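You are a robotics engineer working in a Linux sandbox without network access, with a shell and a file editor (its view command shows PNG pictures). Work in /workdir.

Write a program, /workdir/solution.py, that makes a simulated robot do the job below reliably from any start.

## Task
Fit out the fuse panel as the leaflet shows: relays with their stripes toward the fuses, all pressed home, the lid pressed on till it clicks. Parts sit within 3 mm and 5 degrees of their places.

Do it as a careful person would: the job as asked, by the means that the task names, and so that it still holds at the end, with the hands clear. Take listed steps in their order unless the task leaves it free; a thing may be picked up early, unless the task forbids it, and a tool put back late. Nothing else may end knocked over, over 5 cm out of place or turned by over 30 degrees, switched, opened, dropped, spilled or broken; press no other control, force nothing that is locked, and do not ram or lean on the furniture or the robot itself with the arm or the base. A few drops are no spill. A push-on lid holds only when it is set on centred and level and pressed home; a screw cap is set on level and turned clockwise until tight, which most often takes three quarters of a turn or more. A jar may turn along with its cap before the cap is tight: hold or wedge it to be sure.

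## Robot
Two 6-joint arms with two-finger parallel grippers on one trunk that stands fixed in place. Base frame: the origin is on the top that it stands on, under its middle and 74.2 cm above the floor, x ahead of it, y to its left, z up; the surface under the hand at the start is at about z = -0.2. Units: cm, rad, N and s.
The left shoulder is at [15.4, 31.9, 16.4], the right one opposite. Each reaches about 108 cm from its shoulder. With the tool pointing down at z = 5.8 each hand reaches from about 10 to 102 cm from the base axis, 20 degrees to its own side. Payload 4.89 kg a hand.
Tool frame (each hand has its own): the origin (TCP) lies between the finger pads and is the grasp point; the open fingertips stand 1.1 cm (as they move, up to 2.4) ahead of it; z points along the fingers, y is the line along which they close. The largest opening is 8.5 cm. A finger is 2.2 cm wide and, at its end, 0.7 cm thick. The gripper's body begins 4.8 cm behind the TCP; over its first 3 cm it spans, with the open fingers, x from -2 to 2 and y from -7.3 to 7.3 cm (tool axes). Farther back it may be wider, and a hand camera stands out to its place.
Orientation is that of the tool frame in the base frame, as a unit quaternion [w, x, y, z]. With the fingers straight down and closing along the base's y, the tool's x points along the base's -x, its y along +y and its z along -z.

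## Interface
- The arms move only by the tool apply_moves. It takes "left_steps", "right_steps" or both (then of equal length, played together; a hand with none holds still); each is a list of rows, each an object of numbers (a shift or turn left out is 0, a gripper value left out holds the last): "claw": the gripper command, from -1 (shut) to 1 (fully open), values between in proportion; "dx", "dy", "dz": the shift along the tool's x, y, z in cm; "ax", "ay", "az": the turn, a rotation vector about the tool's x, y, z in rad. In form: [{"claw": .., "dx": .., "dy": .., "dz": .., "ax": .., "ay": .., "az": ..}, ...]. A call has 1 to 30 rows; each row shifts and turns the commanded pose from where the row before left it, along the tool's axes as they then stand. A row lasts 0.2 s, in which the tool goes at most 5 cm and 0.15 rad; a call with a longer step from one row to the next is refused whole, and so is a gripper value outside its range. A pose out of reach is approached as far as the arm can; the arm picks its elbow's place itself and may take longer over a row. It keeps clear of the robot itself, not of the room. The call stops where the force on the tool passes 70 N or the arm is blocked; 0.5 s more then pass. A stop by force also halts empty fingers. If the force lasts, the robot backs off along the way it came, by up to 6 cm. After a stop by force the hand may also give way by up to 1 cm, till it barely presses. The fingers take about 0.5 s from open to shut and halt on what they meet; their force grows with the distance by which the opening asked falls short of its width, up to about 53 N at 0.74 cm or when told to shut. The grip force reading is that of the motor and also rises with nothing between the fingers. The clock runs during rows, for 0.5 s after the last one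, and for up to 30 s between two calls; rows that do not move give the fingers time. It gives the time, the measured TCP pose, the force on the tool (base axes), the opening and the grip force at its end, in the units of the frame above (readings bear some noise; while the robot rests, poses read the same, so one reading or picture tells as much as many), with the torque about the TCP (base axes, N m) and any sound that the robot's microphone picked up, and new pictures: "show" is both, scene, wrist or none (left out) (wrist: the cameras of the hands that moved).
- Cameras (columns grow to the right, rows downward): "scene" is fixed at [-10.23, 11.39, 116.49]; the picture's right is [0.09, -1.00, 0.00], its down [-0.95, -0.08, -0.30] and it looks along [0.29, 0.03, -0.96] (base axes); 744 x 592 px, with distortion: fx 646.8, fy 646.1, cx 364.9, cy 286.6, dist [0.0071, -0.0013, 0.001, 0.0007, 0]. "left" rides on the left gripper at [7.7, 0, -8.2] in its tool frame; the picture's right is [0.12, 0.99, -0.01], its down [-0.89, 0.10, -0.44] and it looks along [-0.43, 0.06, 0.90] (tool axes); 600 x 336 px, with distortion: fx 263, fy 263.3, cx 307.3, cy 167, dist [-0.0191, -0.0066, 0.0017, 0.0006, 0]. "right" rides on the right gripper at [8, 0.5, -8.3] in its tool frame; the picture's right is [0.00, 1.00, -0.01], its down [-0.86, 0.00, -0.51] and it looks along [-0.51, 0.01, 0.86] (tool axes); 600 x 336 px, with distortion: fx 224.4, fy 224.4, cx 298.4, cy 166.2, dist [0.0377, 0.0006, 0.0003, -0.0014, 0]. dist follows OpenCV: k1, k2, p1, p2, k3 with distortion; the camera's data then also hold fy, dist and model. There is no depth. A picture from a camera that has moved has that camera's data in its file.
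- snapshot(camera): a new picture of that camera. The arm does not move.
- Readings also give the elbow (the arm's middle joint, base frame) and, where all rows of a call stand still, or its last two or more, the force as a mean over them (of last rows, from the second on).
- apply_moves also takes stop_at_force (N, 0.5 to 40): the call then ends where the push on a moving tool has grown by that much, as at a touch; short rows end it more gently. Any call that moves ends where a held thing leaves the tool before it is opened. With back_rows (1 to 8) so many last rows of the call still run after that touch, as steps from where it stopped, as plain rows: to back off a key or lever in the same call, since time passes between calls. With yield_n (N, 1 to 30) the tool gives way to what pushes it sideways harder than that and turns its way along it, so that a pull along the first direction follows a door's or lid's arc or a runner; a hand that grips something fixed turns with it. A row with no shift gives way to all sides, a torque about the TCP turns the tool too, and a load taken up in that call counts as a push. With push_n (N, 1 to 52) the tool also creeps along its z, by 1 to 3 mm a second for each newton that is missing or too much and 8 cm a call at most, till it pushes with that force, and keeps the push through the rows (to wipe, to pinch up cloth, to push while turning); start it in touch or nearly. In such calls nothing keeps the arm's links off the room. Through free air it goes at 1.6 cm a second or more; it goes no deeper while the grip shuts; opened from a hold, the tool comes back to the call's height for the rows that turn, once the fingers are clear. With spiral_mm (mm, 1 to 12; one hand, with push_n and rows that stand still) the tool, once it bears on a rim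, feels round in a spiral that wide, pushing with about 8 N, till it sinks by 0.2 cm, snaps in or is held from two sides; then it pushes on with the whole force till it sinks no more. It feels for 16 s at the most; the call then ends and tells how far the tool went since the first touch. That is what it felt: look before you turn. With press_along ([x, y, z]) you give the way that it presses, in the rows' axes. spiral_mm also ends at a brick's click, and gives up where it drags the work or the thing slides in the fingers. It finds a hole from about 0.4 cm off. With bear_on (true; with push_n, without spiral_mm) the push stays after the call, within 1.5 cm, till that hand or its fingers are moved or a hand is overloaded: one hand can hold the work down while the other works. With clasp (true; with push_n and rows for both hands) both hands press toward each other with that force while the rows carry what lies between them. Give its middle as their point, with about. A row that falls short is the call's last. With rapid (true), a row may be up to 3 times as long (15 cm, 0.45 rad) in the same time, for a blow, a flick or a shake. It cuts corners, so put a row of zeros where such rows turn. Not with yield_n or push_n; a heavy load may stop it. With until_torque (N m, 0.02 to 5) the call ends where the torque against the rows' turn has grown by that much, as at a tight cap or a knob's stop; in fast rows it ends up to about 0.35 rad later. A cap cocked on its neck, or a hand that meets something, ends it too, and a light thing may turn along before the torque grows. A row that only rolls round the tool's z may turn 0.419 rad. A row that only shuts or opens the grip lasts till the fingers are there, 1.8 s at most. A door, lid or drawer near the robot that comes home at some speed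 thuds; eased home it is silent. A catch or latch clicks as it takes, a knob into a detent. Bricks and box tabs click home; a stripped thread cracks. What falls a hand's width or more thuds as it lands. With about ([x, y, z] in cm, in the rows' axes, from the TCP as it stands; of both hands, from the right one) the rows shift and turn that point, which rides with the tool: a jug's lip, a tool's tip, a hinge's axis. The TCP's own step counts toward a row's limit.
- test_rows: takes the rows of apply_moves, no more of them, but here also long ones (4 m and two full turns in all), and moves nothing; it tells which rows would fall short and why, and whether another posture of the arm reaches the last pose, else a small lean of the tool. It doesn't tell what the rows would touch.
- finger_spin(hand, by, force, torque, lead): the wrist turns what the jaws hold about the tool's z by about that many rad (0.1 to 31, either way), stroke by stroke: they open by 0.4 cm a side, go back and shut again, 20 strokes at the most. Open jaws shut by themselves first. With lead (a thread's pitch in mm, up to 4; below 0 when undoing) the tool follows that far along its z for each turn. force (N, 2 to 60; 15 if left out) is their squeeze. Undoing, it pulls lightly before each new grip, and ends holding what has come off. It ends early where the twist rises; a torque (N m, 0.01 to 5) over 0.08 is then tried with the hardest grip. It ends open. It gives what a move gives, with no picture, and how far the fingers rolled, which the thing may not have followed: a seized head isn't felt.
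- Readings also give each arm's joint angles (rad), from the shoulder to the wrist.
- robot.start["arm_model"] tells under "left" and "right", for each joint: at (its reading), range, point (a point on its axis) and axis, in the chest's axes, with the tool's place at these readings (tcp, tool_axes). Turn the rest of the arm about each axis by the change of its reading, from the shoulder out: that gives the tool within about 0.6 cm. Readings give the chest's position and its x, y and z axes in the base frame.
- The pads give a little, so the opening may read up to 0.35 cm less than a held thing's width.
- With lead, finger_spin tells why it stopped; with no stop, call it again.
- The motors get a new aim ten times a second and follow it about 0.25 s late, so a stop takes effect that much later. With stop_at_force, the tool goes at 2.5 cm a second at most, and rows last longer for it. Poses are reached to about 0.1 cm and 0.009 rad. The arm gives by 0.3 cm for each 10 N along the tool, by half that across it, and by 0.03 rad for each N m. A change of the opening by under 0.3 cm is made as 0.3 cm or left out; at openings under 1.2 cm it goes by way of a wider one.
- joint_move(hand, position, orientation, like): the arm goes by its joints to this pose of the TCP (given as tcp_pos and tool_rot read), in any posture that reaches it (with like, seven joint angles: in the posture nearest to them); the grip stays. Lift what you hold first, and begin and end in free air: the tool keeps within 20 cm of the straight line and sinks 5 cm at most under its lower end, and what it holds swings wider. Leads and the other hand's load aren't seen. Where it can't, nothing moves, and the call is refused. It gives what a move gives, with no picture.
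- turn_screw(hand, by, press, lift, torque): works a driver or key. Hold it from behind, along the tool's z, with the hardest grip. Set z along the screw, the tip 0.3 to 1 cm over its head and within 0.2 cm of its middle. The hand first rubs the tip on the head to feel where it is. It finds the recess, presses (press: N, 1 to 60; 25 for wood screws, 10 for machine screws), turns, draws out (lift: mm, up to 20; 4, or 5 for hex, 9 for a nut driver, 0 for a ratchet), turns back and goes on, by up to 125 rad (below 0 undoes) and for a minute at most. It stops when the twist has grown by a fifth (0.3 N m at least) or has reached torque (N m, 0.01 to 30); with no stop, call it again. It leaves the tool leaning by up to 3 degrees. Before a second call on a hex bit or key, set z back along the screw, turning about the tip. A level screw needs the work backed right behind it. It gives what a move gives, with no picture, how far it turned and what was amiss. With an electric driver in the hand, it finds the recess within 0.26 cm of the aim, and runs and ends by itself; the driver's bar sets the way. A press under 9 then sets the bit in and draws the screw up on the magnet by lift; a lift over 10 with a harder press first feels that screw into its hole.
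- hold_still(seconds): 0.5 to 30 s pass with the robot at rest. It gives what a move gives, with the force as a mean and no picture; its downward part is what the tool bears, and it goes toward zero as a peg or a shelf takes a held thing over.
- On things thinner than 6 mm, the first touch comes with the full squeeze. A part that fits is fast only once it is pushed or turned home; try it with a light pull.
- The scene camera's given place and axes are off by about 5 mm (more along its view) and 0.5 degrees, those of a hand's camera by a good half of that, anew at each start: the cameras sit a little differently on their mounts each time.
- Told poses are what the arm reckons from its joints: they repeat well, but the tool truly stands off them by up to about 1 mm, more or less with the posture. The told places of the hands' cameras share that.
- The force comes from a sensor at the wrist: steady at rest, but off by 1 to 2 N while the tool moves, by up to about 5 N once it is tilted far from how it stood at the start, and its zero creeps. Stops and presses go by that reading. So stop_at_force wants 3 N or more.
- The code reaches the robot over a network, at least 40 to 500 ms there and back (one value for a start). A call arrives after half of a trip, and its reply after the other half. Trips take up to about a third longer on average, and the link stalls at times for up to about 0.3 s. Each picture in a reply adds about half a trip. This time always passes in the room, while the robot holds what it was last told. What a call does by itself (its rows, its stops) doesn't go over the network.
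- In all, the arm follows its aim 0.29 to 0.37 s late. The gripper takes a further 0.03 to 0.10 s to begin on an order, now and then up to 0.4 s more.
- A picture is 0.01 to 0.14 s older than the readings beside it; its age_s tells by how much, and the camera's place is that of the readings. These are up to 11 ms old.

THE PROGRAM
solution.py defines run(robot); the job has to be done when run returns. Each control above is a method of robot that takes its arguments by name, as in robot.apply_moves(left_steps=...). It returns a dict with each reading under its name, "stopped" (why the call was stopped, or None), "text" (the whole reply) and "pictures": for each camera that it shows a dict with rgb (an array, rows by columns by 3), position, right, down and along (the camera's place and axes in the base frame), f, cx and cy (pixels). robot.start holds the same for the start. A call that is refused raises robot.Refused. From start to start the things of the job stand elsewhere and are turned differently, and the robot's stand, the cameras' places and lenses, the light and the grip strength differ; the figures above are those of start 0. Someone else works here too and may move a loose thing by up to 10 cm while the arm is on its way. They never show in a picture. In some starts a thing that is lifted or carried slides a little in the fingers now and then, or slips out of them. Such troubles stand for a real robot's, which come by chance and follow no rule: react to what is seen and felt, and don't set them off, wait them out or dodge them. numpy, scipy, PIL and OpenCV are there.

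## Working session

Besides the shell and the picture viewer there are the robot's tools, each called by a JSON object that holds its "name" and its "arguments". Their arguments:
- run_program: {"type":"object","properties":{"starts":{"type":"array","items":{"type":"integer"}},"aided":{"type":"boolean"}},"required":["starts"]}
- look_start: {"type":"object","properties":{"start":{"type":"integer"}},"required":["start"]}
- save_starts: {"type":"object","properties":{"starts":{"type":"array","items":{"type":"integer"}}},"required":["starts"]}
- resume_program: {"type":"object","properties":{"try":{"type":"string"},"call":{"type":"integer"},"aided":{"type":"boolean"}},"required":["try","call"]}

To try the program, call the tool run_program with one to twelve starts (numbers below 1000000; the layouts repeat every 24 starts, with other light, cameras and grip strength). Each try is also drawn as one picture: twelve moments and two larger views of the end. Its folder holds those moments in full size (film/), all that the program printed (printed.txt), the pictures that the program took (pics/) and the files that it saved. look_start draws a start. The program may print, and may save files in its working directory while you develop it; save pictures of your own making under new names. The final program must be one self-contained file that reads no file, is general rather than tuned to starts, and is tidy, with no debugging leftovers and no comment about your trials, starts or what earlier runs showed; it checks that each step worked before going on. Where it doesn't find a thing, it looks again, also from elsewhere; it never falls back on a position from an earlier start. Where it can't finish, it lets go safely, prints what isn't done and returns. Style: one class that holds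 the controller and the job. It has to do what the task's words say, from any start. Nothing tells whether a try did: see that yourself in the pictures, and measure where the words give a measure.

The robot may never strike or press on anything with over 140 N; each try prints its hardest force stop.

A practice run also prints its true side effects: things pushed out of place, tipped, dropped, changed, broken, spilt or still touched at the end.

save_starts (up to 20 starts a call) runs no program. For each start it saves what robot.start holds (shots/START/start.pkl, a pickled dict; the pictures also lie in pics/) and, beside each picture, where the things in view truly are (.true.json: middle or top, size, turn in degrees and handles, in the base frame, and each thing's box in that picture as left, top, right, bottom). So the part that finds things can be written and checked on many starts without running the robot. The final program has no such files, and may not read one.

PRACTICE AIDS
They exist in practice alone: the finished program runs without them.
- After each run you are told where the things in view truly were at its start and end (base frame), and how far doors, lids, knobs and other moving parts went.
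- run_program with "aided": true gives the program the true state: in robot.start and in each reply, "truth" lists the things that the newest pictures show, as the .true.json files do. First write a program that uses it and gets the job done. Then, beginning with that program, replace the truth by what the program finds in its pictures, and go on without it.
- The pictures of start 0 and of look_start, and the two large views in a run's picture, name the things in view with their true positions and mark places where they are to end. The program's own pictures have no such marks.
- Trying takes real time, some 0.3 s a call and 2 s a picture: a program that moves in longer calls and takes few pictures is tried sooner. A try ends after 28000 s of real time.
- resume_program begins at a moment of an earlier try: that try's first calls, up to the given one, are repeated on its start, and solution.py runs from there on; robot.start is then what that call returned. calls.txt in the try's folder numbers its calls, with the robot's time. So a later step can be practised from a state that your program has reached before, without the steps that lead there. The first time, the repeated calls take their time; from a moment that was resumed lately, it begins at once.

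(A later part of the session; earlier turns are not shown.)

```bash
cd /workdir && sed -n 1,420p solution.py
```

```text
"""Fit out the fuse panel as its leaflet shows.

One hand picks a part up as it lies, the other takes it over by its head and plugs it in.
Lengths are in cm, angles in rad, forces in N; poses are 4 x 4 matrices in the base frame.
"""
from contextlib import suppress
from itertools import product
from types import SimpleNamespace as Item

import cv2
import numpy as np
from numpy.linalg import inv, norm
from scipy.optimize import least_squares, linear_sum_assignment
from scipy.spatial.transform import Rotation

X, Y, Z = np.eye(3)
HANDS = ("left", "right")
OTHER = {"left": "right", "right": "left"}
INWARD = {"left": -1, "right": 1}
ROW_KEYS = ("dx", "dy", "dz", "ax", "ay", "az")
STILL = {"dx": 0.0}
WIDEST = 8.5
PARTED = 1.2
STANDOFF = 7.0
STIFFNESS = 33.0
CELL = 0.4

# Joint limits, narrowed so that the arm keeps away from its singular postures.
JOINT_LOW = np.array([-1.7, -1.3, 0.35, -1.0, 0.35, -2.95])
JOINT_HIGH = np.array([2.6, 1.6, 2.75, 4.6, 2.7, 2.95])
JOINT_COST = np.array([2.0, 2.0, 1.5, 1.0, 1.0, 1.0])

# The kit at scale 1. A part's frame has its origin on the head, z along the pins, x along the
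# row and y away from a relay's stripe. The panel's frame lies on its top, y toward the relays.
PITCH = 3.8
ROWS = (4.2, -0.4, -4.4)
PANEL_HEIGHT = 4.0
LEDGE_HEIGHT = 2.6
OUTLINE = {"relay": (3.12, 3.12), "fuse": (3.165, 1.165)}
BODY = {"relay": (2.8, 2.8, 2.53), "fuse": (2.92, 0.89, 2.16), "lid": (5.6, 1.6, 2.0),
        "fuse holder": (21.0, 10.0, 2.0), "relay holder": (22.6, 5.2, 2.0)}
BELOW_BODY = {"relay": (1.8, 2.0, 1.17), "fuse": (2.5, 0.2, 1.27), "lid": (20.85, 14.25, 4.8)}
PINS = {"relay": ((0, -0.85, Y), (-0.84, 0, Y), (0.84, 0, Y), (0, 0.85, X)), "fuse": ((-0.82, 0, X), (0.82, 0, X))}
PIN_WIDTH = {"relay": 0.63, "fuse": 0.82}
SEATS = [(row, column) for row in range(3) for column in range(5)]

# The strokes printed on a relay's head, as two ends and a thickness: stripe, switch symbol, "12 V".
RELAY_PRINT = ((-0.95, -0.97, 0.95, -0.97, 0.43), (-0.9, -0.4, -0.35, -0.4, 0.02), (0.9, -0.4, 0.3, -0.4, 0.02),
               (0.3, -0.4, -0.3, 0, 0.02), (0.7, 0.35, 0.7, 0.95, 0.14), (0.05, 0.37, 0.4, 0.37, 0.12),
               (0.4, 0.4, 0.08, 0.8, 0.12), (0.1, 0.92, 0.38, 0.92, 0.1), (-0.62, 0.35, -0.4, 0.95, 0.1),
               (-0.62, 0.35, -0.86, 0.95, 0.1))

# The leaflet leans back. Its drawings, in sheet widths from the middle of its foot: middle, half
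# size and tilt. The last two show the finished panel, aslant and from above.
LEAFLET_SLOPE = 1.04
LEAFLET_HEIGHT = 0.71
DRAWINGS = np.array([(-0.356, 0.481, 0.090, 0.055, -0.16), (-0.116, 0.440, 0.092, 0.058, -0.16),
                     (0.123, 0.447, 0.090, 0.056, -0.16), (0.362, 0.447, 0.090, 0.056, -0.16),
                     (-0.356, 0.130, 0.093, 0.066, -0.16), (-0.060, 0.157, 0.138, 0.090, -0.16),
                     (0.301, 0.141, 0.135, 0.093, 0.0)])


def unit(v):
    v = np.asarray(v, float)
    return v / (norm(v, axis=-1, keepdims=True) + 1e-12)


def dot(a, b):
    return np.sum(a * b, axis=-1)


def ramp(value, low, high):
    return np.clip((value - low) / (high - low), 0, 1)


def grid(*axes):
    """All combinations of the given values, one in each row."""
    return np.stack(np.meshgrid(*axes, indexing="ij"), -1).reshape(-1, len(axes)).astype(float)


def shift(offset):
    offset = np.asarray(offset, float)
    pose = np.tile(np.eye(4), offset.shape[:-1] + (1, 1))
    pose[..., :3, 3] = offset
    return pose


def turn(vector):
    vector = np.asarray(vector, float)
    pose = shift(np.zeros_like(vector))
    pose[..., :3, :3] = Rotation.from_rotvec(vector.reshape(-1, 3)).as_matrix().reshape(vector.shape + (3,))
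    return pose


def spin(axis, angle):
    return turn(np.multiply.outer(angle, axis))


def frame(origin, z, y):
    """The pose with this z axis whose y axis is nearest to the one given."""
    origin, z, y = np.broadcast_arrays(origin, unit(z), y)
    x = unit(np.cross(y, z))
    pose = shift(origin)
    pose[..., :3, :3] = np.stack([x, np.cross(z, x), z], -1)
    return pose


def carry(pose, points):
    """Points (k x 3) of a frame, seen from outside it."""
    return np.asarray(points) @ np.swapaxes(pose[..., :3, :3], -1, -2) + pose[..., None, :3, 3]


def step_between(a, b):
    """The shift and the rotation vector that lead from pose a to pose b, in the axes of a."""
    step = inv(a) @ b
    return step[:3, 3], Rotation.from_matrix(step[:3, :3]).as_rotvec()


def box(pose, middle, size):
    return pose @ shift(middle), np.asarray(size, float) / 2


def box_distance(points, boxes):
    """The signed distance of each point from the nearest box."""
    nearest = np.full(points.shape[:-1], np.inf)
    for pose, half in boxes:
        beyond = np.abs((points - pose[:3, 3]) @ pose[:3, :3]) - half
        nearest = np.minimum(nearest, norm(np.maximum(beyond, 0), axis=-1) + np.minimum(beyond.max(-1), 0))
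    return nearest


def ball_gap(a, b):
    """The least gap between two sets of balls (x, y, z, radius)."""
    p, q = a[..., :3], b[..., :3]
    squared = dot(p, p)[..., :, None] + dot(q, q)[..., None, :] - 2 * p @ np.swapaxes(q, -1, -2)
    return (np.sqrt(np.maximum(squared, 0)) - a[..., :, None, 3] - b[..., None, :, 3]).min((-1, -2))


def carry_balls(pose, balls):
    centres = carry(pose, balls[:, :3])
    return np.concatenate([centres, np.broadcast_to(balls[:, 3:], centres.shape[:-1] + (1,))], -1)


CUBE_TURNS = turn(Rotation.create_group("O").as_rotvec())


class FusePanelFitter:
    """The controller of both arms and the job. A step that does not work out raises RuntimeError."""

    def __init__(self, robot):
        self.robot = robot
        self.reply = robot.start
        self.random = np.random.default_rng(0)
        self.aim = {hand: self.tool(hand) for hand in HANDS}
        self.mounts = {hand: [inv(self.tool(hand)) @ self.told_pose(robot.start["pictures"][hand])] for hand in HANDS}
        self.lens = {hand: np.eye(4) for hand in HANDS}
        self.rays = {}
        self.white = {}
        self.wood = {}
        self.held = {hand: None for hand in HANDS}
        self.way_out = {}
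        self.clicks = 0
        self.setbacks = 0
        self.scale = 0.96
        self.table = 0.0
        self.headroom = 30.0
        self.panel = None
        self.panel_for = {}
        self.leaflet = None
        self.large = {}
        self.parts = []
        self.lost_at = None
        self.hunches = []
        self.dead_ends = []
        self.plan = {}
        self.seated = {}
        self.lid_on = False

    # ------------------------------------------------------------------ the robot's shape

    def tool(self, hand):
        pose = shift(self.reply[hand + "_tcp_pos"])
        pose[:3, :3] = Rotation.from_quat(np.roll(self.reply[hand + "_tool_rot"], -1)).as_matrix()
        return pose

    def joints(self, hand):
        return np.delete(self.reply[hand + "_joint angles"], 2)

    def opening(self, hand):
        return float(np.clip(self.reply[hand + "_gripper_width"], 0, WIDEST))

    @staticmethod
    def tip(opening):
        """How far the fingertips stand ahead of the TCP; the fingers swing on links."""
        return np.sqrt(5.715 ** 2 - (opening / 2 - 0.55) ** 2) - 3.285

    def shoulder(self, hand):
        return np.add(self.robot.start["arm_model"][hand]["point"][0], self.robot.start["chest position"])

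    def forward(self, hand, joints):
        """The tool's pose and the corners of the arm's links at these joint angles."""
        side = INWARD[hand]
        pan, lift, elbow, pitch, yaw, roll = np.moveaxis(np.asarray(joints)[..., None], -2, 0)
        out = np.cos(pan) * X + side * np.sin(pan) * Y
        across = side * np.cross(Z, out)
        root = self.shoulder(hand) + 0 * out
        knee = root + 42.5 * (np.sin(lift) * out + np.cos(lift) * Z)
        wrist = knee + 39.2 * (np.sin(lift + elbow) * out + np.cos(lift + elbow) * Z)
        slope = lift + elbow - pitch
        link = np.cos(slope) * out - np.sin(slope) * Z
        z = np.cos(yaw) * across - np.sin(yaw) * (np.cos(slope) * Z + np.sin(slope) * out)
        x = -np.cos(roll) * link - side * np.sin(roll) * np.cross(z, link)
        bend = wrist + 13.4 * across
        hub = bend + 10 * link
        corners = [root - 11 * Z, root, root + 14 * across, knee + 14 * across, knee, wrist, wrist - 1.5 * across,
                   bend, bend - 2 * link, hub, hub - 2 * z, hub + 9 * z]
        return frame(hub + 24.2 * z, z, np.cross(z, x)), np.stack(corners, -2)

    def inverse(self, hand, pose):
        """The joint angles for tool poses, and whether each pose is in reach."""
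        side = INWARD[hand]
        x, z = pose[..., :3, 0], pose[..., :3, 2]
        hub = pose[..., :3, 3] - 24.2 * z - self.shoulder(hand)
        radius = norm(hub[..., :2], axis=-1)
        pan = (side * np.arctan2(hub[..., 1], hub[..., 0]) - np.arcsin(13.4 / np.maximum(radius, 13.4)) + 2.7) % (2 * np.pi) - 2.7
        out = np.multiply.outer(np.cos(pan), X) + side * np.multiply.outer(np.sin(pan), Y)
        yaw = np.arccos(np.clip(side * dot(z, np.cross(Z, out)), -1, 1))
        slope = np.arctan2(-dot(z, out), -z[..., 2])
        link = np.cos(slope)[..., None] * out - np.multiply.outer(np.sin(slope), Z)
        ahead, above = dot(hub - 10 * link, out), (hub - 10 * link)[..., 2]
        elbow = np.arccos(np.clip((ahead ** 2 + above ** 2 - 42.5 ** 2 - 39.2 ** 2) / (2 * 42.5 * 39.2), -1, 1))
        lift = np.arctan2(ahead, above) - np.arctan2(39.2 * np.sin(elbow), 42.5 + 39.2 * np.cos(elbow))
        pitch = (lift + elbow - slope + 1.3) % (2 * np.pi) - 1.3
        roll = np.arctan2(-side * dot(np.cross(z, link), x), -dot(link, x))
        joints = np.stack([pan, lift, elbow, pitch, yaw, roll], -1)
        return joints, (radius > 17) & np.all((joints > JOINT_LOW) & (joints < JOINT_HIGH), -1)

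    def hand_balls(self, opening, fine=False):
        """The gripper and its camera as balls in the tool frame; fine ones follow the fingers closely."""
        tip, jaw, palm = self.tip(opening), opening / 2, 4.2 if fine else 5
        balls = [(0, 0, -13, palm), (0, 0, -10.6, palm), (0, 0, -7.5, 2.9), (8.5, 0, -9.4, 2.7), (5.3, 0, -10.5, 1.3)]
        knuckle = np.array([0, 5.3, -6.3 - 0.28 * opening, 1.6])
        finger = [(0, 2.2, -7.8, 2.4), *np.linspace((0, jaw + 2, tip - 5.3, 1.5), knuckle, 4 if fine else 3)]
        if fine:
            finger += [(x, jaw + y, tip - 0.15, 0.15) for x in np.linspace(-0.95, 0.95, 7) for y in (0.15, 0.6)]
            finger += [(x, jaw + y, tip - z, 0.35) for x in np.linspace(-0.78, 0.78, 4)
                       for y, first in ((0.37, 0.55), (1.05, 1.15)) for z in np.arange(first, 3.8, 0.6)]
            finger += [(x, jaw + 0.8, tip - 4.4, 0.8) for x in (-1.2, 0, 1.2)]
            finger += [(x, jaw / 2 + 1, tip / 2 - 6, 0.9) for x in (-1.1, 1.1)]
        else:
            finger += [(0, jaw + 0.6, tip - 0.9, 1.3), (0, jaw + 0.7, tip - 2.5, 1.4), (0, jaw + 0.8, tip - 4.6, 2)]
        return np.vstack([balls, finger, np.multiply(finger, (1, -1, 1, 1))])

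    def body(self, hand, joints, opening=None, fine=False):
        """An arm as balls, in groups from its root to its hand. Unless fine, the large links get the berth that the robot gives them."""
        tool, corners = self.forward(hand, joints)

        def link(first, count, *radii):
            share = np.linspace(0, 1, count)[:, None]
            centres = corners[..., first, None, :] * (1 - share) + corners[..., first + 1, None, :] * share
            radius = np.interp(share, np.linspace(0, 1, len(radii)), radii) + 1.5 * (first < 6 and not fine)
            return np.concatenate([centres, np.broadcast_to(radius, centres.shape[:-1] + (1,))], -1)

        groups = Item(root=np.concatenate([link(0, 3, 7.8, 6.8), link(1, 3, 6.8, 7.5), link(2, 9, 6.5, 5, 5, 5, 6.5)], -2),
                      forearm=np.concatenate([link(3, 3, 7.5, 6.5), link(4, 9, 6, 4.6, 4.4, 4.4, 4.6)], -2),
                      knuckle=link(6, 4, 4.8),
                      wrist=np.concatenate([link(8, 4, 4.8), link(10, 4, 4.8, 4.2)], -2),
                      hand=carry_balls(tool, self.hand_balls(self.opening(hand) if opening is None else opening, fine)))
        groups.all = np.concatenate(list(vars(groups).values()), -2)
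        groups.tool, groups.hub = tool, corners[..., 9, :]
        return groups

    @staticmethod
    def mast():
        """The camera mast between the arms, as balls."""
        return np.vstack([[(0, 0, 2, 6.2)], np.linspace((-8, 0, 11, 4), (0, 0, 10, 4), 3), grid((3, 5.8), (-1.1, 1.1), [9.5], [2.2]),
                          np.linspace((0, 0, 13, 3.2), (-16, 0, 85, 3.6), 18), [(-10, 0, 95, 12)]])

    def posts(self, hand):
        """The parts of the robot that cannot give way to an arm."""
        return np.vstack([self.mast(), [(*(self.shoulder(OTHER[hand]) - drop * Z), 9.3 - 0.05 * drop) for drop in (0, 6, 11)]])

    # ------------------------------------------------------------------ what is in the way

    def size(self, thing):
        return np.multiply(BODY[thing.kind], self.scale)

    def middle(self, thing):
        return carry(thing.pose, [self.size(thing) * Z / 2])[0]

    def boxes_of(self, thing):
        body = self.size(thing)
        boxes = [box(thing.pose, body * Z / 2, body)]
        if thing.kind in BELOW_BODY:
            below = np.multiply(BELOW_BODY[thing.kind], self.scale)
            boxes.append(box(thing.pose, (body + below / 2) * Z, below))
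        return boxes

    def panel_boxes(self):
        """The socket block, its base, the screwed ears and the connectors at the back."""
        shapes = [((0, 0, -2), (20, 13.4, 4)), ((0, -0.1, -2.7), (21, 14.6, 2.6)), ((0, 0, -3.7), (25.8, 2.4, 0.6))]
        shapes += [((u, 7.9, -2.75), (3.7, 1.6, 1.9)) for u in (-5.7, 0, 5.7)]
        return [box(self.panel, *np.multiply(shape, self.scale)) for shape in shapes]

    def bench(self):
        return box(self.panel, (0, 6, -PANEL_HEIGHT * self.scale - 1), (126, 80, 2))

    def inland(self, points):
        """How far points lie inside a safe margin along the bench's edges."""
        pose, half = self.bench()
        return -box_distance(points, [(pose, half - (5, 5, -99))])

    def leaflet_box(self, margin):
        width, height = self.leaflet.size
        return box(self.leaflet.pose, (0, height / 2, -10), np.add((width, height, 20), 2 * margin))

    def fixtures(self, skip=None):
        """Boxes round everything but the loose parts."""
        plates = [box(shift(self.shoulder(hand) * (1, 1, 0)), -Z, (20, 20, 2)) for hand in HANDS]
        boxes = [plate for plate in plates if skip is None or box_distance(self.middle(skip) - 0.3 * Z, [plate]) > 0]
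        for thing in (*self.large.values(), *self.seated.values()):
            boxes += self.boxes_of(thing) * (thing is not skip)
        if self.panel is not None:
            boxes += self.panel_boxes()
        if self.leaflet is not None:
            boxes.append(self.leaflet_box(0.3))
        return boxes

    def obstacles(self, skip=None):
        return self.fixtures(skip) + [piece for part in self.parts if part is not skip for piece in self.boxes_of(part)]

    def clearance(self, hand, joints, opening=None, hand_too=True):
        """Room to spare between an arm and everything but the other arm's moving links."""
        arm = self.body(hand, joints, opening)
        links = np.concatenate([arm.forearm, arm.knuckle, arm.wrist], -2)
        end = np.concatenate([arm.wrist, arm.hand], -2)
        boxes = self.obstacles()
        if self.panel is not None:
            boxes.append(box(self.panel, (0, 100, 0), (400, 118, 400)))  # the wall behind the bench

        def from_room(balls, floor):
            return (np.minimum(box_distance(balls[..., :3], boxes), balls[..., 2] - floor) - balls[..., 3]).min(-1)

        gaps = [from_room(links, self.table + 3) - 2,
                ball_gap(arm.all, self.posts(hand)) - 1,
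                ball_gap(np.concatenate([arm.knuckle, end], -2), arm.root) - 1.5,
                ball_gap(end, arm.forearm) - 0.5, ball_gap(arm.hand, arm.knuckle) - 0.5]
        if hand_too:
            gaps.append(from_room(arm.hand, self.table + self.headroom) - 1)
            if self.held[hand] is not None:
                load = carry_balls(arm.tool, self.load_balls(self.held[hand]))
                over_bench = self.inland(arm.tool[..., :3, 3]) + 2
                gaps += [from_room(load, self.table + 3) - 0.5, ball_gap(load, arm.root), ball_gap(load, self.mast()), over_bench]
        return np.min(gaps, 0)

    def load_balls(self, thing):
        if thing.kind == "lid":
            balls = grid(np.linspace(-8.5, 8.5, 6), np.linspace(-5.3, 5.3, 4), [4.4], [2.7])
        else:
            balls = np.array([(0, 0, 1.8, 2.1)])
        return carry_balls(thing.grip, balls * self.scale)

    def arm_balls(self, hand):
        arm = self.body(hand, self.joints(hand))
        if self.held[hand] is None:
            return arm.all
        return np.vstack([arm.all, carry_balls(arm.tool, self.load_balls(self.held[hand]))])

    # ------------------------------------------------------------------ moving

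    def play(self, hand, rows, **options):
        """Send rows to an arm; tells why it stopped, if it did."""
        for first in range(0, len(rows), 30):
            self.reply = self.robot.apply_moves(**{hand + "_steps": rows[first:first + 30]}, **options)
            self.clicks += any(sound in str(self.reply.get("heard")) for sound in ("snap", "click"))
            if self.reply["stopped"]:
                self.aim = {side: self.tool(side) for side in HANDS}
                break
        for side, thing in self.held.items():
            if thing and self.opening(side) < 0.15:
                self.held[side], self.lost_at = None, self.tool(side)[:3, 3]
                raise RuntimeError(f"the {thing.kind} slipped out of the fingers")
        return self.reply["stopped"]

    @staticmethod
    def rows_through(poses):
        return [dict(zip(ROW_KEYS, np.concatenate(step_between(a, b)).tolist())) for a, b in zip(poses, poses[1:])]

    def follow(self, hand, poses, opening=None, pressing=False, **options):
        """Move through poses that lie a row apart. Unless it is meant to press, the hand has to arrive."""
        rows = self.rows_through([self.aim[hand], *poses]) + [STILL]
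        if opening is not None:
            rows[0]["claw"] = 2 * opening / WIDEST - 1
        self.aim[hand] = poses[-1]
        stopped = self.play(hand, rows, **options)
        if not pressing:
            off, twist = map(norm, step_between(self.tool(hand), poses[-1]))
            if off > 0.2 or twist > 0.02:
                self.aim[hand] = self.tool(hand)
            if stopped or off > 2.5 or twist > 0.15:
                raise RuntimeError(f"the {hand} hand did not arrive: {stopped or 'it fell short'}")
        return stopped

    def line(self, hand, goal, stride=3.0, **options):
        offset, twist = step_between(self.aim[hand], goal)
        share = np.linspace(0, 1, int(max(norm(offset) / stride, norm(twist) / 0.12)) + 2)[1:, None]
        return self.follow(hand, list(self.aim[hand] @ shift(share * offset) @ turn(share * twist)), **options)

    def settle(self, hand, goal):
        """Make up for what the hand stands off its goal."""
        for _ in range(2):
            offset, twist = step_between(self.tool(hand), goal)
            if norm(offset) < 0.06 and norm(twist) < 0.009:
                break
            self.aim[hand] = self.tool(hand)
            self.line(hand, goal)

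    def jaws(self, hand, opening):
        self.play(hand, [{"claw": 2 * opening / WIDEST - 1}])
        return self.opening(hand)
```

{"name": "run_program", "arguments": {"starts": [156,157,158,159,184,161,162,163,164,165,166,167]}}

```text
start 156: the program ran to its end; ended at 1659 s after 723 calls; force stops 1, the hardest at 70 N; side effects: none; picture: runs/039_start156/film.png
truly, at the start (base frame, cm): blade fuse middle [42.0, 2.2, -0.5], turned -55.0 degrees; blade fuse middle [8.9, 18.3, -0.5], turned 63.0 degrees; blade fuse middle [45.7, 11.8, -0.5], turned -143.0 degrees; blade fuse middle [28.4, 12.4, -0.5], turned 89.0 degrees; blade fuse middle [45.4, -5.0, -0.5], turned -53.0 degrees; blade fuse middle [16.9, 15.6, -0.5], turned -129.0 degrees; blade fuse middle [23.0, 14.8, -0.5], turned 10.0 degrees; blade fuse middle [48.3, 18.3, -0.5], turned 67.0 degrees; blade fuse middle [20.0, 8.2, -0.5], turned 9.0 degrees; cube relay middle [11.5, -20.0, 0.4], turned -120.0 degrees; cube relay middle [15.5, -27.3, 0.4], turned 166.0 degrees; cube relay middle [33.2, -14.9, 0.4], turned -35.0 degrees; cube relay middle [18.8, -10.8, 0.4], turned 20.0 degrees; cube relay middle [1.8, -20.5, 0.4], turned -34.0 degrees; panel lid middle [39.1, -28.7, 2.2], turned 161.0 degrees; fuse panel leaflet middle [64.6, -3.7, 12.8], turned -89.0 degrees
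truly, at the end (base frame, cm): blade fuse middle [25.2, -0.8, 3.2], turned 87.0 degrees; blade fuse middle [28.8, -4.5, 3.3], turned -93.0 degrees; blade fuse middle [29.2, 2.5, 3.2], turned 87.0 degrees; blade fuse middle [25.6, 6.3, 3.2], turned 87.0 degrees; blade fuse middle [24.8, -7.9, 3.2], turned 87.0 degrees; blade fuse middle [28.5, -8.1, 3.2], turned 87.0 degrees; blade fuse middle [25.4, 2.8, 3.2], turned -93.0 degrees; blade fuse middle [29.0, -1.1, 3.3], turned 87.0 degrees; blade fuse middle [29.4, 6.1, 3.3], turned 87.0 degrees; blade fuse middle [25.0, -4.3, 3.3], turned 87.0 degrees; cube relay middle [33.7, 5.8, 3.5], turned -93.0 degrees; cube relay middle [33.0, -4.8, 3.6], turned -93.0 degrees; cube relay middle [33.4, 2.3, 3.5], turned -93.0 degrees; cube relay middle [32.8, -8.4, 3.5], turned -94.0 degrees; cube relay middle [33.2, -1.3, 3.5], turned -93.0 degrees; panel lid middle [29.3, -1.0, 4.7], turned -93.0 degrees
The panel is fitted out and its lid is on.

start 157: the program ran to its end; ended at 1380 s after 636 calls; force stops 0; side effects: none; picture: runs/039_start157/film.png
truly, at the start (base frame, cm): blade fuse middle [48.7, 11.2, 0.4], turned -37.0 degrees; blade fuse middle [57.4, 32.5, 0.4], turned -51.0 degrees; blade fuse middle [51.9, 49.3, 0.4], turned -53.0 degrees; blade fuse middle [32.1, 19.2, 1.0], turned -171.0 degrees; blade fuse middle [13.7, 30.3, 0.4], turned 144.0 degrees; blade fuse middle [26.3, 28.0, 0.4], turned -33.0 degrees; blade fuse middle [38.4, 48.9, 0.4], turned -96.0 degrees; blade fuse middle [43.7, 28.1, 0.4], turned 33.0 degrees; blade fuse middle [38.7, 20.5, 0.4], turned 65.0 degrees; cube relay middle [11.0, 3.5, 1.3], turned -113.0 degrees; cube relay middle [31.4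, -38.0, 1.3], turned -91.0 degrees; cube relay middle [45.2, -1.3, 1.3], turned 118.0 degrees; cube relay middle [22.6, -13.8, 1.3], turned -120.0 degrees; cube relay middle [40.4, 6.3, 1.3], turned 132.0 degrees; panel lid middle [37.3, -19.7, 3.2], turned 94.0 degrees; fuse panel leaflet middle [61.2, -12.4, 14.3], turned -101.0 degrees
truly, at the end (base frame, cm): blade fuse middle [24.7, 8.5, 4.2], turned 77.0 degrees; blade fuse middle [27.5, 4.2, 4.2], turned 77.0 degrees; blade fuse middle [23.1, 1.6, 4.2], turned 77.0 degrees; blade fuse middle [26.8, 0.7, 4.2], turned 77.0 degrees; blade fuse middle [28.3, 7.6, 4.3], turned 77.0 degrees; blade fuse middle [23.9, 5.0, 4.1], turned -103.0 degrees; cube relay middle [31.7, 3.3, 4.4], turned -103.0 degrees; cube relay middle [33.3, 10.1, 4.5], turned -103.0 degrees; cube relay middle [32.5, 6.6, 4.5], turned -103.0 degrees; cube relay middle [30.9, -0.2, 4.5], turned -103.0 degrees; panel lid middle [28.7, 7.6, 5.6], turned 77.0 degrees; fuse panel leaflet middle [61.2, -12.4, 14.3], turned -101.0 degrees; relay holder middle [13.3, -23.5, 0.9], turned -82.0 degrees
The panel is fitted out and its lid is on.

start 158: the program ran to its end; ended at 1725 s after 785 calls; force stops 0; side effects: none; picture: runs/039_start158/film.png
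truly, at the start (base frame, cm): blade fuse middle [10.4, 1.1, 0.2], turned -155.0 degrees; blade fuse middle [9.3, 11.5, 0.2], turned -20.0 degrees; blade fuse middle [6.7, -6.8, 0.2], turned -153.0 degrees; blade fuse middle [12.9, -19.9, 0.2], turned 95.0 degrees; blade fuse middle [37.5, 7.5, 0.2], turned 115.0 degrees; blade fuse middle [2.4, 17.3, 0.2], turned 64.0 degrees; blade fuse middle [23.1, 2.5, 0.3], turned -109.0 degrees; blade fuse middle [39.1, -12.6, 0.2], turned -169.0 degrees; blade fuse middle [40.0, -0.5, 0.2], turned -44.0 degrees; cube relay middle [33.2, -30.9, 1.1], turned -57.0 degrees; cube relay middle [22.7, -39.2, 1.1], turned -135.0 degrees; cube relay middle [10.5, -13.1, 1.1], turned -65.0 degrees; cube relay middle [36.8, -54.1, 1.1], turned -133.0 degrees; panel lid middle [45.3, -31.1, 3.1], turned -86.0 degrees; fuse panel leaflet middle [62.4, -4.7, 13.6], turned -77.0 degrees; relay holder middle [29.2, -40.4, 0.7], turned -76.0 degrees
truly, at the end (base frame, cm): blade fuse middle [26.7, -15.0, 4.1], turned -76.0 degrees; blade fuse middle [22.0, -12.3, 4.2], turned 104.0 degrees; blade fuse middle [20.3, -5.1, 4.1], turned 104.0 degrees; blade fuse middle [23.8, -19.5, 4.1], turned -76.0 degrees; blade fuse middle [25.0, -7.8, 4.2], turned -76.0 degrees; blade fuse middle [27.6, -18.6, 4.1], turned 104.0 degrees; blade fuse middle [21.2, -8.7, 4.1], turned 104.0 degrees; blade fuse middle [25.8, -11.4, 4.2], turned 104.0 degrees; blade fuse middle [24.1, -4.2, 4.2], turned 104.0 degrees; blade fuse middle [22.9, -15.9, 4.1], turned 104.0 degrees; cube relay middle [31.0, -13.9, 4.4], turned -76.0 degrees; cube relay middle [28.4, -3.2, 4.4], turned -76.0 degrees; cube relay middle [29.3, -6.8, 4.5], turned -76.0 degrees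; cube relay middle [32.0, -17.5, 4.4], turned -76.0 degrees; cube relay middle [30.1, -10.4, 4.5], turned -76.0 degrees; panel lid middle [26.2, -11.3, 5.6], turned -76.0 degrees
fit_seat[(0, 4)]: the jaws did not close on the relay
The panel is fitted out and its lid is on.

start 159: the program ran to its end; ended at 1545 s after 752 calls; force stops 1, the hardest at 72 N; side effects: none; picture: runs/039_start159/film.png
truly, at the start (base frame, cm): blade fuse middle [31.7, 8.5, -0.1], turned 99.0 degrees; blade fuse middle [39.8, 21.4, -0.1], turned -106.0 degrees; blade fuse middle [32.4, 40.0, -0.1], turned -69.0 degrees; blade fuse middle [17.5, -8.6, -0.1], turned -155.0 degrees; blade fuse middle [17.9, -2.9, -0.1], turned 52.0 degrees; blade fuse middle [11.3, 15.8, -0.1], turned 49.0 degrees; blade fuse middle [23.5, 6.6, -0.1], turned 144.0 degrees; blade fuse middle [43.6, 1.9, -0.1], turned 62.0 degrees; blade fuse middle [23.0, 43.1, -0.1], turned 123.0 degrees; cube relay middle [20.6, -34.0, 0.8], turned -104.0 degrees; cube relay middle [40.3, -19.6, 0.8], turned -44.0 degrees; cube relay middle [33.6, -30.1, 0.8], turned -66.0 degrees; cube relay middle [42.6, -8.9, 0.8], turned -4.0 degrees; cube relay middle [15.3, -20.3, 0.8], turned 36.0 degrees; panel lid middle [51.9, -40.8, 2.6], turned -90.0 degrees; fuse panel leaflet middle [58.4, -1.7, 12.4], turned -89.0 degrees
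truly, at the end (base frame, cm): blade fuse middle [25.3, -5.9, 3.6], turned -86.0 degrees; blade fuse middle [29.2, -9.1, 3.7], turned 94.0 degrees; blade fuse middle [25.8, -12.9, 3.7], turned -86.0 degrees; blade fuse middle [24.8, 1.1, 3.6], turned 94.0 degrees; blade fuse middle [28.7, -2.1, 3.6], turned 94.0 degrees; blade fuse middle [25.0, -2.4, 3.6], turned 94.0 degrees; blade fuse middle [29.4, -12.6, 3.6], turned -86.0 degrees; blade fuse middle [29.0, -5.6, 3.7], turned 94.0 degrees; blade fuse middle [28.5, 1.4, 3.6], turned -86.0 degrees; blade fuse middle [25.5, -9.4, 3.6], turned -86.0 degrees; cube relay middle [33.4, -8.9, 3.9], turned -87.0 degrees; cube relay middle [32.7, 1.7, 3.9], turned -86.0 degrees; cube relay middle [33.0, -1.9, 3.9], turned -85.0 degrees; cube relay middle [33.2, -5.4, 3.9], turned -86.0 degrees; cube relay middle [33.7, -12.4, 3.9], turned -87.0 degrees; panel lid middle [29.3, -5.6, 5.0], turned -86.0 degrees
The panel is fitted out and its lid is on.

start 184: the program ran to its end; ended at 1464 s after 667 calls; force stops 0; side effects: none; picture: runs/039_start184/film.png
truly, at the start (base frame, cm): blade fuse middle [35.6, 14.2, 0.3], turned 175.0 degrees; blade fuse middle [37.3, 34.4, 0.3], turned -33.0 degrees; blade fuse middle [19.0, 22.0, 0.3], turned -59.0 degrees; blade fuse middle [41.7, 39.9, 0.3], turned -149.0 degrees; blade fuse middle [5.1, 24.8, 0.3], turned -40.0 degrees; blade fuse middle [9.5, 18.3, 0.3], turned -41.0 degrees; blade fuse middle [32.3, 25.2, 0.3], turned 36.0 degrees; blade fuse middle [32.4, 6.4, 0.3], turned -131.0 degrees; blade fuse middle [46.6, 33.6, 0.3], turned 46.0 degrees; cube relay middle [21.2, -9.6, 1.2], turned -121.0 degrees; cube relay middle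 [27.1, -14.9, 1.2], turned 89.0 degrees; cube relay middle [31.1, -0.9, 1.2], turned 120.0 degrees; cube relay middle [15.2, -8.7, 1.2], turned -164.0 degrees; panel lid middle [30.1, -33.8, 3.1], turned -83.0 degrees; fuse panel leaflet middle [54.9, 0.0, 14.1], turned -102.0 degrees; fuse holder middle [26.1, 33.2, 0.8], turned -101.0 degrees
truly, at the end (base frame, cm): blade fuse middle [18.2, 2.0, 4.2], turned -101.0 degrees; blade fuse middle [15.1, 6.3, 4.1], turned 79.0 degrees; blade fuse middle [19.6, 9.1, 4.2], turned -101.0 degrees; blade fuse middle [16.5, 13.5, 4.2], turned 79.0 degrees; blade fuse middle [13.7, -0.9, 4.2], turned 79.0 degrees; blade fuse middle [15.8, 9.9, 4.2], turned 79.0 degrees; blade fuse middle [17.5, -1.6, 4.1], turned -101.0 degrees; blade fuse middle [18.9, 5.6, 4.1], turned 79.0 degrees; blade fuse middle [14.4, 2.7, 4.2], turned 79.0 degrees; blade fuse middle [20.3, 12.7, 4.1], turned 79.0 degrees; cube relay middle [22.5, 1.1, 4.5], turned -101.0 degrees; cube relay middle [24.6, 11.8, 4.6], turned -101.0 degrees; cube relay middle [23.9, 8.3, 4.5], turned -101.0 degrees; cube relay middle [21.8, -2.5, 4.5], turned -101.0 degrees; cube relay middle [23.2, 4.8, 4.5], turned -101.0 degrees; panel lid middle [19.3, 5.5, 5.7], turned -101.0 degrees
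The panel is fitted out and its lid is on.

start 161: the program ran to its end; ended at 1423 s after 714 calls; force stops 0; side effects: none; picture: runs/039_start161/film.png
truly, at the start (base frame, cm): blade fuse middle [42.8, 31.4, 0.1], turned -51.0 degrees; blade fuse middle [21.4, 15.7, 0.1], turned 121.0 degrees; blade fuse middle [43.3, 20.7, 0.1], turned -89.0 degrees; blade fuse middle [34.9, 49.3, 0.1], turned -93.0 degrees; blade fuse middle [19.0, 38.3, 0.1], turned 174.0 degrees; blade fuse middle [45.0, 13.0, 0.1], turned -93.0 degrees; blade fuse middle [44.1, 0.2, 0.1], turned 159.0 degrees; blade fuse middle [34.8, 16.8, 0.1], turned -8.0 degrees; cube relay middle [34.7, -17.6, 0.9], turned 163.0 degrees; cube relay middle [13.0, -15.0, 0.9], turned -55.0 degrees; cube relay middle [11.7, -30.3, 0.9], turned 116.0 degrees; cube relay middle [43.7, -7.3, 0.9], turned -30.0 degrees; panel lid middle [49.9, -28.8, 2.8], turned -129.0 degrees; fuse panel leaflet middle [59.9, 9.7, 12.3], turned -88.0 degrees; fuse holder middle [32.4, 30.6, 0.6], turned -81.0 degrees; relay holder middle [28.7, -32.3, 0.6], turned -106.0 degrees
truly, at the end (base frame, cm): blade fuse middle [26.3, 2.3, 3.8], turned 92.0 degrees; blade fuse middle [30.1, -1.0, 3.8], turned -88.0 degrees; blade fuse middle [26.5, -4.7, 3.8], turned 92.0 degrees; blade fuse middle [29.9, 5.9, 3.8], turned -88.0 degrees; blade fuse middle [26.1, 9.4, 3.8], turned -88.0 degrees; blade fuse middle [30.2, -4.6, 3.8], turned -88.0 degrees; blade fuse middle [26.2, 5.9, 3.8], turned 92.0 degrees; blade fuse middle [30.0, 2.5, 3.8], turned 92.0 degrees; blade fuse middle [26.4, -1.2, 3.8], turned 92.0 degrees; blade fuse middle [29.8, 9.5, 3.8], turned 92.0 degrees; cube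 relay middle [34.3, -0.9, 4.1], turned -88.0 degrees; cube relay middle [34.0, 9.6, 4.1], turned -88.0 degrees; cube relay middle [34.1, 6.2, 4.2], turned -88.0 degrees; cube relay middle [34.5, -4.5, 4.2], turned -88.0 degrees; cube relay middle [34.2, 2.6, 4.1], turned -88.0 degrees; panel lid middle [30.4, 2.5, 5.2], turned -88.0 degrees
The panel is fitted out and its lid is on.

start 162: the program ran to its end; ended at 1551 s after 675 calls; force stops 0; side effects: none; picture: runs/039_start162/film.png
truly, at the start (base frame, cm): blade fuse middle [18.1, 27.9, 0.3], turned 15.0 degrees; blade fuse middle [51.6, 4.5, 0.3], turned -148.0 degrees; blade fuse middle [19.5, 2.1, 0.3], turned 82.0 degrees; blade fuse middle [43.6, 16.4, 0.3], turned 54.0 degrees; blade fuse middle [49.1, 51.4, 0.3], turned -36.0 degrees; blade fuse middle [49.7, 21.7, 0.3], turned -62.0 degrees; blade fuse middle [20.2, 15.8, 0.3], turned -56.0 degrees; blade fuse middle [48.3, 30.8, 0.3], turned 109.0 degrees; blade fuse middle [28.2, 35.9, 0.3], turned 138.0 degrees; blade fuse middle [29.8, 21.4, 0.3], turned 72.0 degrees; cube relay middle [39.9, -29.6, 1.1], turned 56.0 degrees; cube relay middle [33.1, -10.7, 1.1], turned 53.0 degrees; cube relay middle [41.3, -21.4, 1.1], turned -92.0 degrees; cube relay middle [5.5, -23.4, 1.1], turned 131.0 degrees; cube relay middle [31.8, -19.7, 1.1], turned -9.0 degrees; panel lid middle [44.5, -7.9, 3.0], turned -101.0 degrees
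truly, at the end (base frame, cm): blade fuse middle [29.4, 2.3, 4.0], turned -100.0 degrees; blade fuse middle [26.4, 6.4, 4.1], turned -100.0 degrees; blade fuse middle [25.1, -0.5, 4.0], turned 80.0 degrees; blade fuse middle [27.7, 13.4, 4.0], turned 80.0 degrees; blade fuse middle [30.7, 9.3, 4.0], turned 80.0 degrees; blade fuse middle [28.8, -1.2, 4.0], turned 80.0 degrees; blade fuse middle [27.0, 10.0, 4.1], turned 80.0 degrees; blade fuse middle [30.1, 5.8, 4.1], turned 80.0 degrees; blade fuse middle [25.8, 2.9, 4.0], turned 80.0 degrees; blade fuse middle [31.4, 12.7, 4.0], turned 80.0 degrees; cube relay middle [35.6, 12.0, 4.3], turned -100.0 degrees; cube relay middle [33.6, 1.5, 4.3], turned -100.0 degrees; cube relay middle [34.9, 8.5, 4.3], turned -100.0 degrees; cube relay middle [34.2, 5.0, 4.3], turned -101.0 degrees; cube relay middle [33.0, -2.0, 4.3], turned -101.0 degrees; panel lid middle [30.4, 5.7, 5.5], turned -100.0 degrees
fit_seat[(0, 1)]: the jaws did not close on the relay
fit_seat[(1, 3)]: the hands find no place to meet
The panel is fitted out and its lid is on.

start 163: the program ran to its end; ended at 1615 s after 744 calls; force stops 0; side effects: none; picture: runs/039_start163/film.png
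truly, at the start (base frame, cm): blade fuse middle [15.0, 14.5, 0.0], turned -46.0 degrees; blade fuse middle [49.2, 11.1, 0.0], turned -104.0 degrees; blade fuse middle [40.3, 7.8, 0.0], turned 15.0 degrees; blade fuse middle [14.8, 48.8, 0.0], turned -142.0 degrees; blade fuse middle [35.9, 20.7, 0.0], turned -130.0 degrees; blade fuse middle [9.5, 22.4, 0.0], turned 121.0 degrees; blade fuse middle [44.4, 31.4, 0.0], turned 180.0 degrees; blade fuse middle [12.4, 29.6, 0.0], turned -173.0 degrees; blade fuse middle [44.2, 16.2, 0.0], turned -56.0 degrees; cube relay middle [17.9, -4.2, 0.8], turned -122.0 degrees; cube relay middle [48.7, 0.8, 0.8], turned 80.0 degrees; cube relay middle [15.4, -18.4, 0.8], turned 157.0 degrees; cube relay middle [31.7, -17.1, 2.3], turned -3.0 degrees; cube relay middle [21.7, -12.2, 0.8], turned -9.0 degrees; panel lid middle [47.4, -21.6, 2.7], turned -81.0 degrees; fuse panel leaflet middle [64.3, 10.2, 12.1], turned -79.0 degrees
truly, at the end (base frame, cm): blade fuse middle [27.0, 2.5, 3.8], turned 100.0 degrees; blade fuse middle [22.7, 5.4, 3.7], turned 100.0 degrees; blade fuse middle [21.5, 12.4, 3.8], turned 100.0 degrees; blade fuse middle [25.8, 9.5, 3.7], turned 100.0 degrees; blade fuse middle [13.9, 47.9, 0.0], turned -178.0 degrees; blade fuse middle [27.6, -0.9, 3.7], turned 100.0 degrees; blade fuse middle [22.1, 8.9, 3.7], turned -80.0 degrees; blade fuse middle [26.4, 6.1, 3.7], turned 100.0 degrees; blade fuse middle [23.3, 1.9, 3.7], turned 100.0 degrees; blade fuse middle [25.2, 13.0, 3.7], turned 100.0 degrees; cube relay middle [31.2, 3.3, 4.0], turned -80.0 degrees; cube relay middle [29.4, 13.8, 4.0], turned -80.0 degrees; cube relay middle [30.0, 10.2, 4.0], turned -80.0 degrees; cube relay middle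 [31.9, -0.2, 4.0], turned -80.0 degrees; cube relay middle [30.6, 6.8, 4.0], turned -80.0 degrees; panel lid middle [47.4, -21.6, 2.7], turned -81.0 degrees
fit_seat[(1, 1)]: the jaws did not close on the fuse
fit_seat[(2, 0)]: the fuse is out of the fingers' reach
fit_seat[(2, 4)]: the fuse is out of the fingers' reach
fit_seat[(2, 4)]: the fuse is out of the fingers' reach
fit_seat[(2, 4)]: the fuse is out of the fingers' reach
fit_seat[(2, 4)]: the fuse is out of the fingers' reach
fit_seat[(2, 4)]: the fuse is out of the fingers' reach
fit_seat[(2, 4)]: the fuse is out of the fingers' reach
fit_seat[(2, 4)]: the fuse is out of the fingers' reach
fit_seat[(2, 4)]: the fuse is out of the fingers' reach
fit_seat[(2, 4)]: the fuse is out of the fingers' reach
fit_seat[(2, 4)]: the fuse is out of the fingers' reach
fit_seat[(2, 4)]: the fuse is out of the fingers' reach
fit_seat[(2, 4)]: the fuse is out of the fingers' reach
Not done: the fuse in row 3, place 5; the lid

start 164: the program ran to its end; ended at 1563 s after 773 calls; force stops 0; side effects: none; picture: runs/039_start164/film.png
truly, at the start (base frame, cm): blade fuse middle [25.1, 57.2, 0.0], turned -4.0 degrees; blade fuse middle [18.4, 36.2, 0.0], turned -10.0 degrees; blade fuse middle [46.9, 51.4, 0.0], turned 157.0 degrees; blade fuse middle [41.7, 22.4, 0.0], turned 3.0 degrees; blade fuse middle [10.4, 30.3, 0.0], turned -170.0 degrees; blade fuse middle [29.5, 28.5, 0.0], turned -97.0 degrees; blade fuse middle [13.1, 22.1, 0.0], turned -64.0 degrees; blade fuse middle [43.3, 12.0, 0.0], turned -6.0 degrees; blade fuse middle [44.1, 28.1, 0.0], turned -2.0 degrees; cube relay middle [46.8, 4.5, 0.9], turned -90.0 degrees; cube relay middle [8.6, -20.4, 0.9], turned 146.0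 degrees; cube relay middle [14.3, -5.2, 0.9], turned 69.0 degrees; cube relay middle [16.4, 10.0, 0.9], turned 160.0 degrees; cube relay middle [14.5, -19.4, 0.9], turned -66.0 degrees; panel lid middle [35.1, -20.7, 2.8], turned 86.0 degrees; fuse panel leaflet middle [63.1, 1.3, 12.8], turned -103.0 degrees
truly, at the end (base frame, cm): blade fuse middle [27.8, 10.0, 3.9], turned 84.0 degrees; blade fuse middle [24.4, 13.9, 3.8], turned 84.0 degrees; blade fuse middle [28.5, 17.2, 3.8], turned 84.0 degrees; blade fuse middle [25.1, 21.1, 3.8], turned 84.0 degrees; blade fuse middle [23.7, 6.9, 3.9], turned 84.0 degrees; blade fuse middle [24.7, 17.5, 3.8], turned 84.0 degrees; blade fuse middle [27.4, 6.4, 3.9], turned -96.0 degrees; blade fuse middle [28.1, 13.5, 3.8], turned 84.0 degrees; blade fuse middle [24.0, 10.3, 3.9], turned -96.0 degrees; blade fuse middle [28.9, 20.7, 3.8], turned 84.0 degrees; cube relay middle [33.2, 20.3, 4.1], turned -95.0 degrees; cube relay middle [32.0, 9.6, 4.2], turned -96.0 degrees; cube relay middle [32.8, 16.7, 4.1], turned -96.0 degrees; cube relay middle [31.7, 6.1, 4.2], turned -96.0 degrees; cube relay middle [32.5, 13.1, 4.2], turned -95.0 degrees; panel lid middle [28.5, 13.5, 5.3], turned 84.0 degrees
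fit_seat[(1, 1)]: the right arm finds no clear way
The panel is fitted out and its lid is on.

start 165: the program ran to its end; ended at 1439 s after 696 calls; force stops 0; side effects: none; picture: runs/039_start165/film.png
truly, at the start (base frame, cm): blade fuse middle [17.1, 14.6, 0.2], turned 165.0 degrees; blade fuse middle [39.0, 38.1, 0.2], turned 122.0 degrees; blade fuse middle [48.1, 19.9, 0.2], turned 23.0 degrees; blade fuse middle [17.4, 32.0, 0.2], turned -85.0 degrees; blade fuse middle [12.8, 21.6, 0.2], turned 157.0 degrees; blade fuse middle [41.4, 32.2, 0.2], turned -21.0 degrees; blade fuse middle [32.6, 47.7, 0.2], turned -99.0 degrees; blade fuse middle [41.2, 5.5, 0.2], turned -138.0 degrees; blade fuse middle [40.1, 12.6, 0.2], turned 77.0 degrees; cube relay middle [18.2, -9.6, 1.1], turned -117.0 degrees; cube relay middle [13.0, -21.5, 1.1], turned -4.0 degrees; cube relay middle [17.2, 4.1, 1.1], turned -149.0 degrees; cube relay middle [9.4, -4.7, 1.1], turned 11.0 degrees; panel lid middle [47.9, -28.3, 3.0], turned 0.0 degrees; fuse panel leaflet middle [63.2, 4.7, 12.7], turned -88.0 degrees; relay holder middle [27.4, -24.2, 0.7], turned -139.0 degrees
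truly, at the end (base frame, cm): blade fuse middle [22.6, 5.4, 4.0], turned 92.0 degrees; blade fuse middle [26.4, 2.0, 4.0], turned -88.0 degrees; blade fuse middle [22.4, 12.4, 4.0], turned 92.0 degrees; blade fuse middle [26.2, 9.0, 3.9], turned 92.0 degrees; blade fuse middle [22.8, -1.7, 4.0], turned 92.0 degrees; blade fuse middle [22.5, 8.9, 4.0], turned 92.0 degrees; blade fuse middle [26.5, -1.5, 3.9], turned 92.0 degrees; blade fuse middle [26.3, 5.5, 3.9], turned -88.0 degrees; blade fuse middle [22.7, 1.9, 4.0], turned 92.0 degrees; blade fuse middle [26.1, 12.5, 4.0], turned -88.0 degrees; cube relay middle [30.3, 12.6, 4.3], turned -88.0 degrees; cube relay middle [30.6, 2.2, 4.3], turned -88.0 degrees; cube relay middle [30.4, 9.1, 4.3], turned -88.0 degrees; cube relay middle [30.7, -1.4, 4.2], turned -88.0 degrees; cube relay middle [30.6, 5.5, 4.3], turned -89.0 degrees; panel lid middle [26.6, 5.5, 5.4], turned 92.0 degrees
fit_seat[(0, 1)]: the hand was held up on the way down
The panel is fitted out and its lid is on.

start 166: the program ran to its end; ended at 1557 s after 769 calls; force stops 0; side effects: none; picture: runs/039_start166/film.png
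truly, at the start (base frame, cm): blade fuse middle [39.6, 23.9, -0.4], turned -4.0 degrees; blade fuse middle [30.8, 48.3, -0.4], turned -113.0 degrees; blade fuse middle [26.5, 22.9, -0.4], turned 146.0 degrees; blade fuse middle [8.4, 3.2, -0.4], turned 41.0 degrees; blade fuse middle [33.0, 24.2, -0.4], turned -69.0 degrees; blade fuse middle [8.1, 12.6, -0.4], turned 90.0 degrees; blade fuse middle [42.3, 33.9, -0.4], turned -27.0 degrees; blade fuse middle [-0.3, 30.6, -0.4], turned 116.0 degrees; blade fuse middle [22.7, -4.3, -0.3], turned 99.0 degrees; cube relay middle [41.6, 14.7, 0.6], turned 148.0 degrees; cube relay middle [41.5, -1.2, 0.6], turned -23.0 degrees; cube relay middle [36.0, 8.4, 0.6], turned -155.0 degrees; cube relay middle [7.0, -12.9, 0.6], turned 166.0 degrees; cube relay middle [15.1, -8.7, 0.6], turned 69.0 degrees; panel lid middle [42.6, -24.2, 2.5], turned -116.0 degrees; fuse panel leaflet middle [60.3, 16.5, 11.7], turned -84.0 degrees
truly, at the end (base frame, cm): blade fuse middle [23.9, 4.3, 3.6], turned -81.0 degrees; blade fuse middle [19.5, 7.4, 3.6], turned 99.0 degrees; blade fuse middle [20.6, 0.2, 3.6], turned 99.0 degrees; blade fuse middle [22.8, 11.6, 3.6], turned 99.0 degrees; blade fuse middle [18.4, 14.7, 3.6], turned 99.0 degrees; blade fuse middle [19.0, 11.0, 3.6], turned -81.0 degrees; blade fuse middle [24.5, 0.8, 3.5], turned -81.0 degrees; blade fuse middle [23.4, 8.0, 3.5], turned 99.0 degrees; blade fuse middle [22.3, 15.2, 3.5], turned -81.0 degrees; blade fuse middle [20.1, 3.7, 3.5], turned 99.0 degrees; cube relay middle [26.6, 15.9, 3.9], turned -81.0 degrees; cube relay middle [28.3, 5.0, 3.8], turned -81.0 degrees; cube relay middle [27.2, 12.3, 3.9], turned -81.0 degrees; cube relay middle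 [27.7, 8.6, 3.9], turned -81.0 degrees; cube relay middle [28.9, 1.3, 3.9], turned -82.0 degrees; panel lid middle [23.7, 8.1, 5.0], turned -81.0 degrees
The panel is fitted out and its lid is on.

start 167: the program ran to its end; ended at 1693 s after 785 calls; force stops 1, the hardest at 70 N; side effects: none; picture: runs/039_start167/film.png
truly, at the start (base frame, cm): blade fuse middle [52.9, 32.5, 0.0], turned -131.0 degrees; blade fuse middle [33.5, 47.7, 0.0], turned 1.0 degrees; blade fuse middle [45.5, 9.3, 0.0], turned -159.0 degrees; blade fuse middle [14.1, 28.3, 0.0], turned 27.0 degrees; blade fuse middle [47.1, -4.2, 0.0], turned -135.0 degrees; blade fuse middle [41.5, 15.8, 0.0], turned 138.0 degrees; blade fuse middle [38.8, 39.9, 0.0], turned 82.0 degrees; blade fuse middle [9.9, 23.2, 0.0], turned 65.0 degrees; blade fuse middle [15.5, 17.1, 0.0], turned 169.0 degrees; blade fuse middle [21.3, 20.7, 0.0], turned -104.0 degrees; cube relay middle [29.1, -42.6, 0.9], turned -143.0 degrees; cube relay middle [45.0, -11.1, 0.9], turned -41.0 degrees; cube relay middle [27.0, -19.9, 0.9], turned 42.0 degrees; cube relay middle [4.9, -12.6, 0.9], turned 108.0 degrees; panel lid middle [38.2, -24.5, 2.8], turned -89.0 degrees; fuse panel leaflet middle [64.1, 1.1, 12.5], turned -92.0 degrees
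truly, at the end (base frame, cm): blade fuse middle [25.3, 5.0, 3.8], turned 83.0 degrees; blade fuse middle [28.6, 1.0, 3.8], turned 83.0 degrees; blade fuse middle [26.1, 12.0, 3.8], turned 83.0 degrees; blade fuse middle [24.4, -2.0, 3.8], turned 83.0 degrees; blade fuse middle [29.4, 8.1, 3.8], turned 83.0 degrees; blade fuse middle [28.2, -2.5, 3.8], turned -97.0 degrees; blade fuse middle [25.7, 8.5, 3.8], turned 83.0 degrees; blade fuse middle [29.0, 4.5, 3.8], turned 83.0 degrees; blade fuse middle [29.8, 11.6, 3.8], turned 83.0 degrees; blade fuse middle [24.9, 1.5, 3.7], turned 83.0 degrees; cube relay middle [32.9, 0.6, 4.1], turned -96.0 degrees; cube relay middle [34.1, 11.2, 4.1], turned -97.0 degrees; cube relay middle [33.7, 7.6, 4.1], turned -97.0 degrees; cube relay middle [33.3, 4.1, 4.1], turned -97.0 degrees; cube relay middle [32.4, -2.9, 4.1], turned -97.0 degrees; panel lid middle [29.4, 4.5, 5.2], turned -96.0 degrees
fit_seat[(0, 2)]: the jaws did not close on the relay
fit_seat[(2, 0)]: the hands find no place to meet
fit_lid[]: the lid slipped out of the fingers
The panel is fitted out and its lid is on.
```

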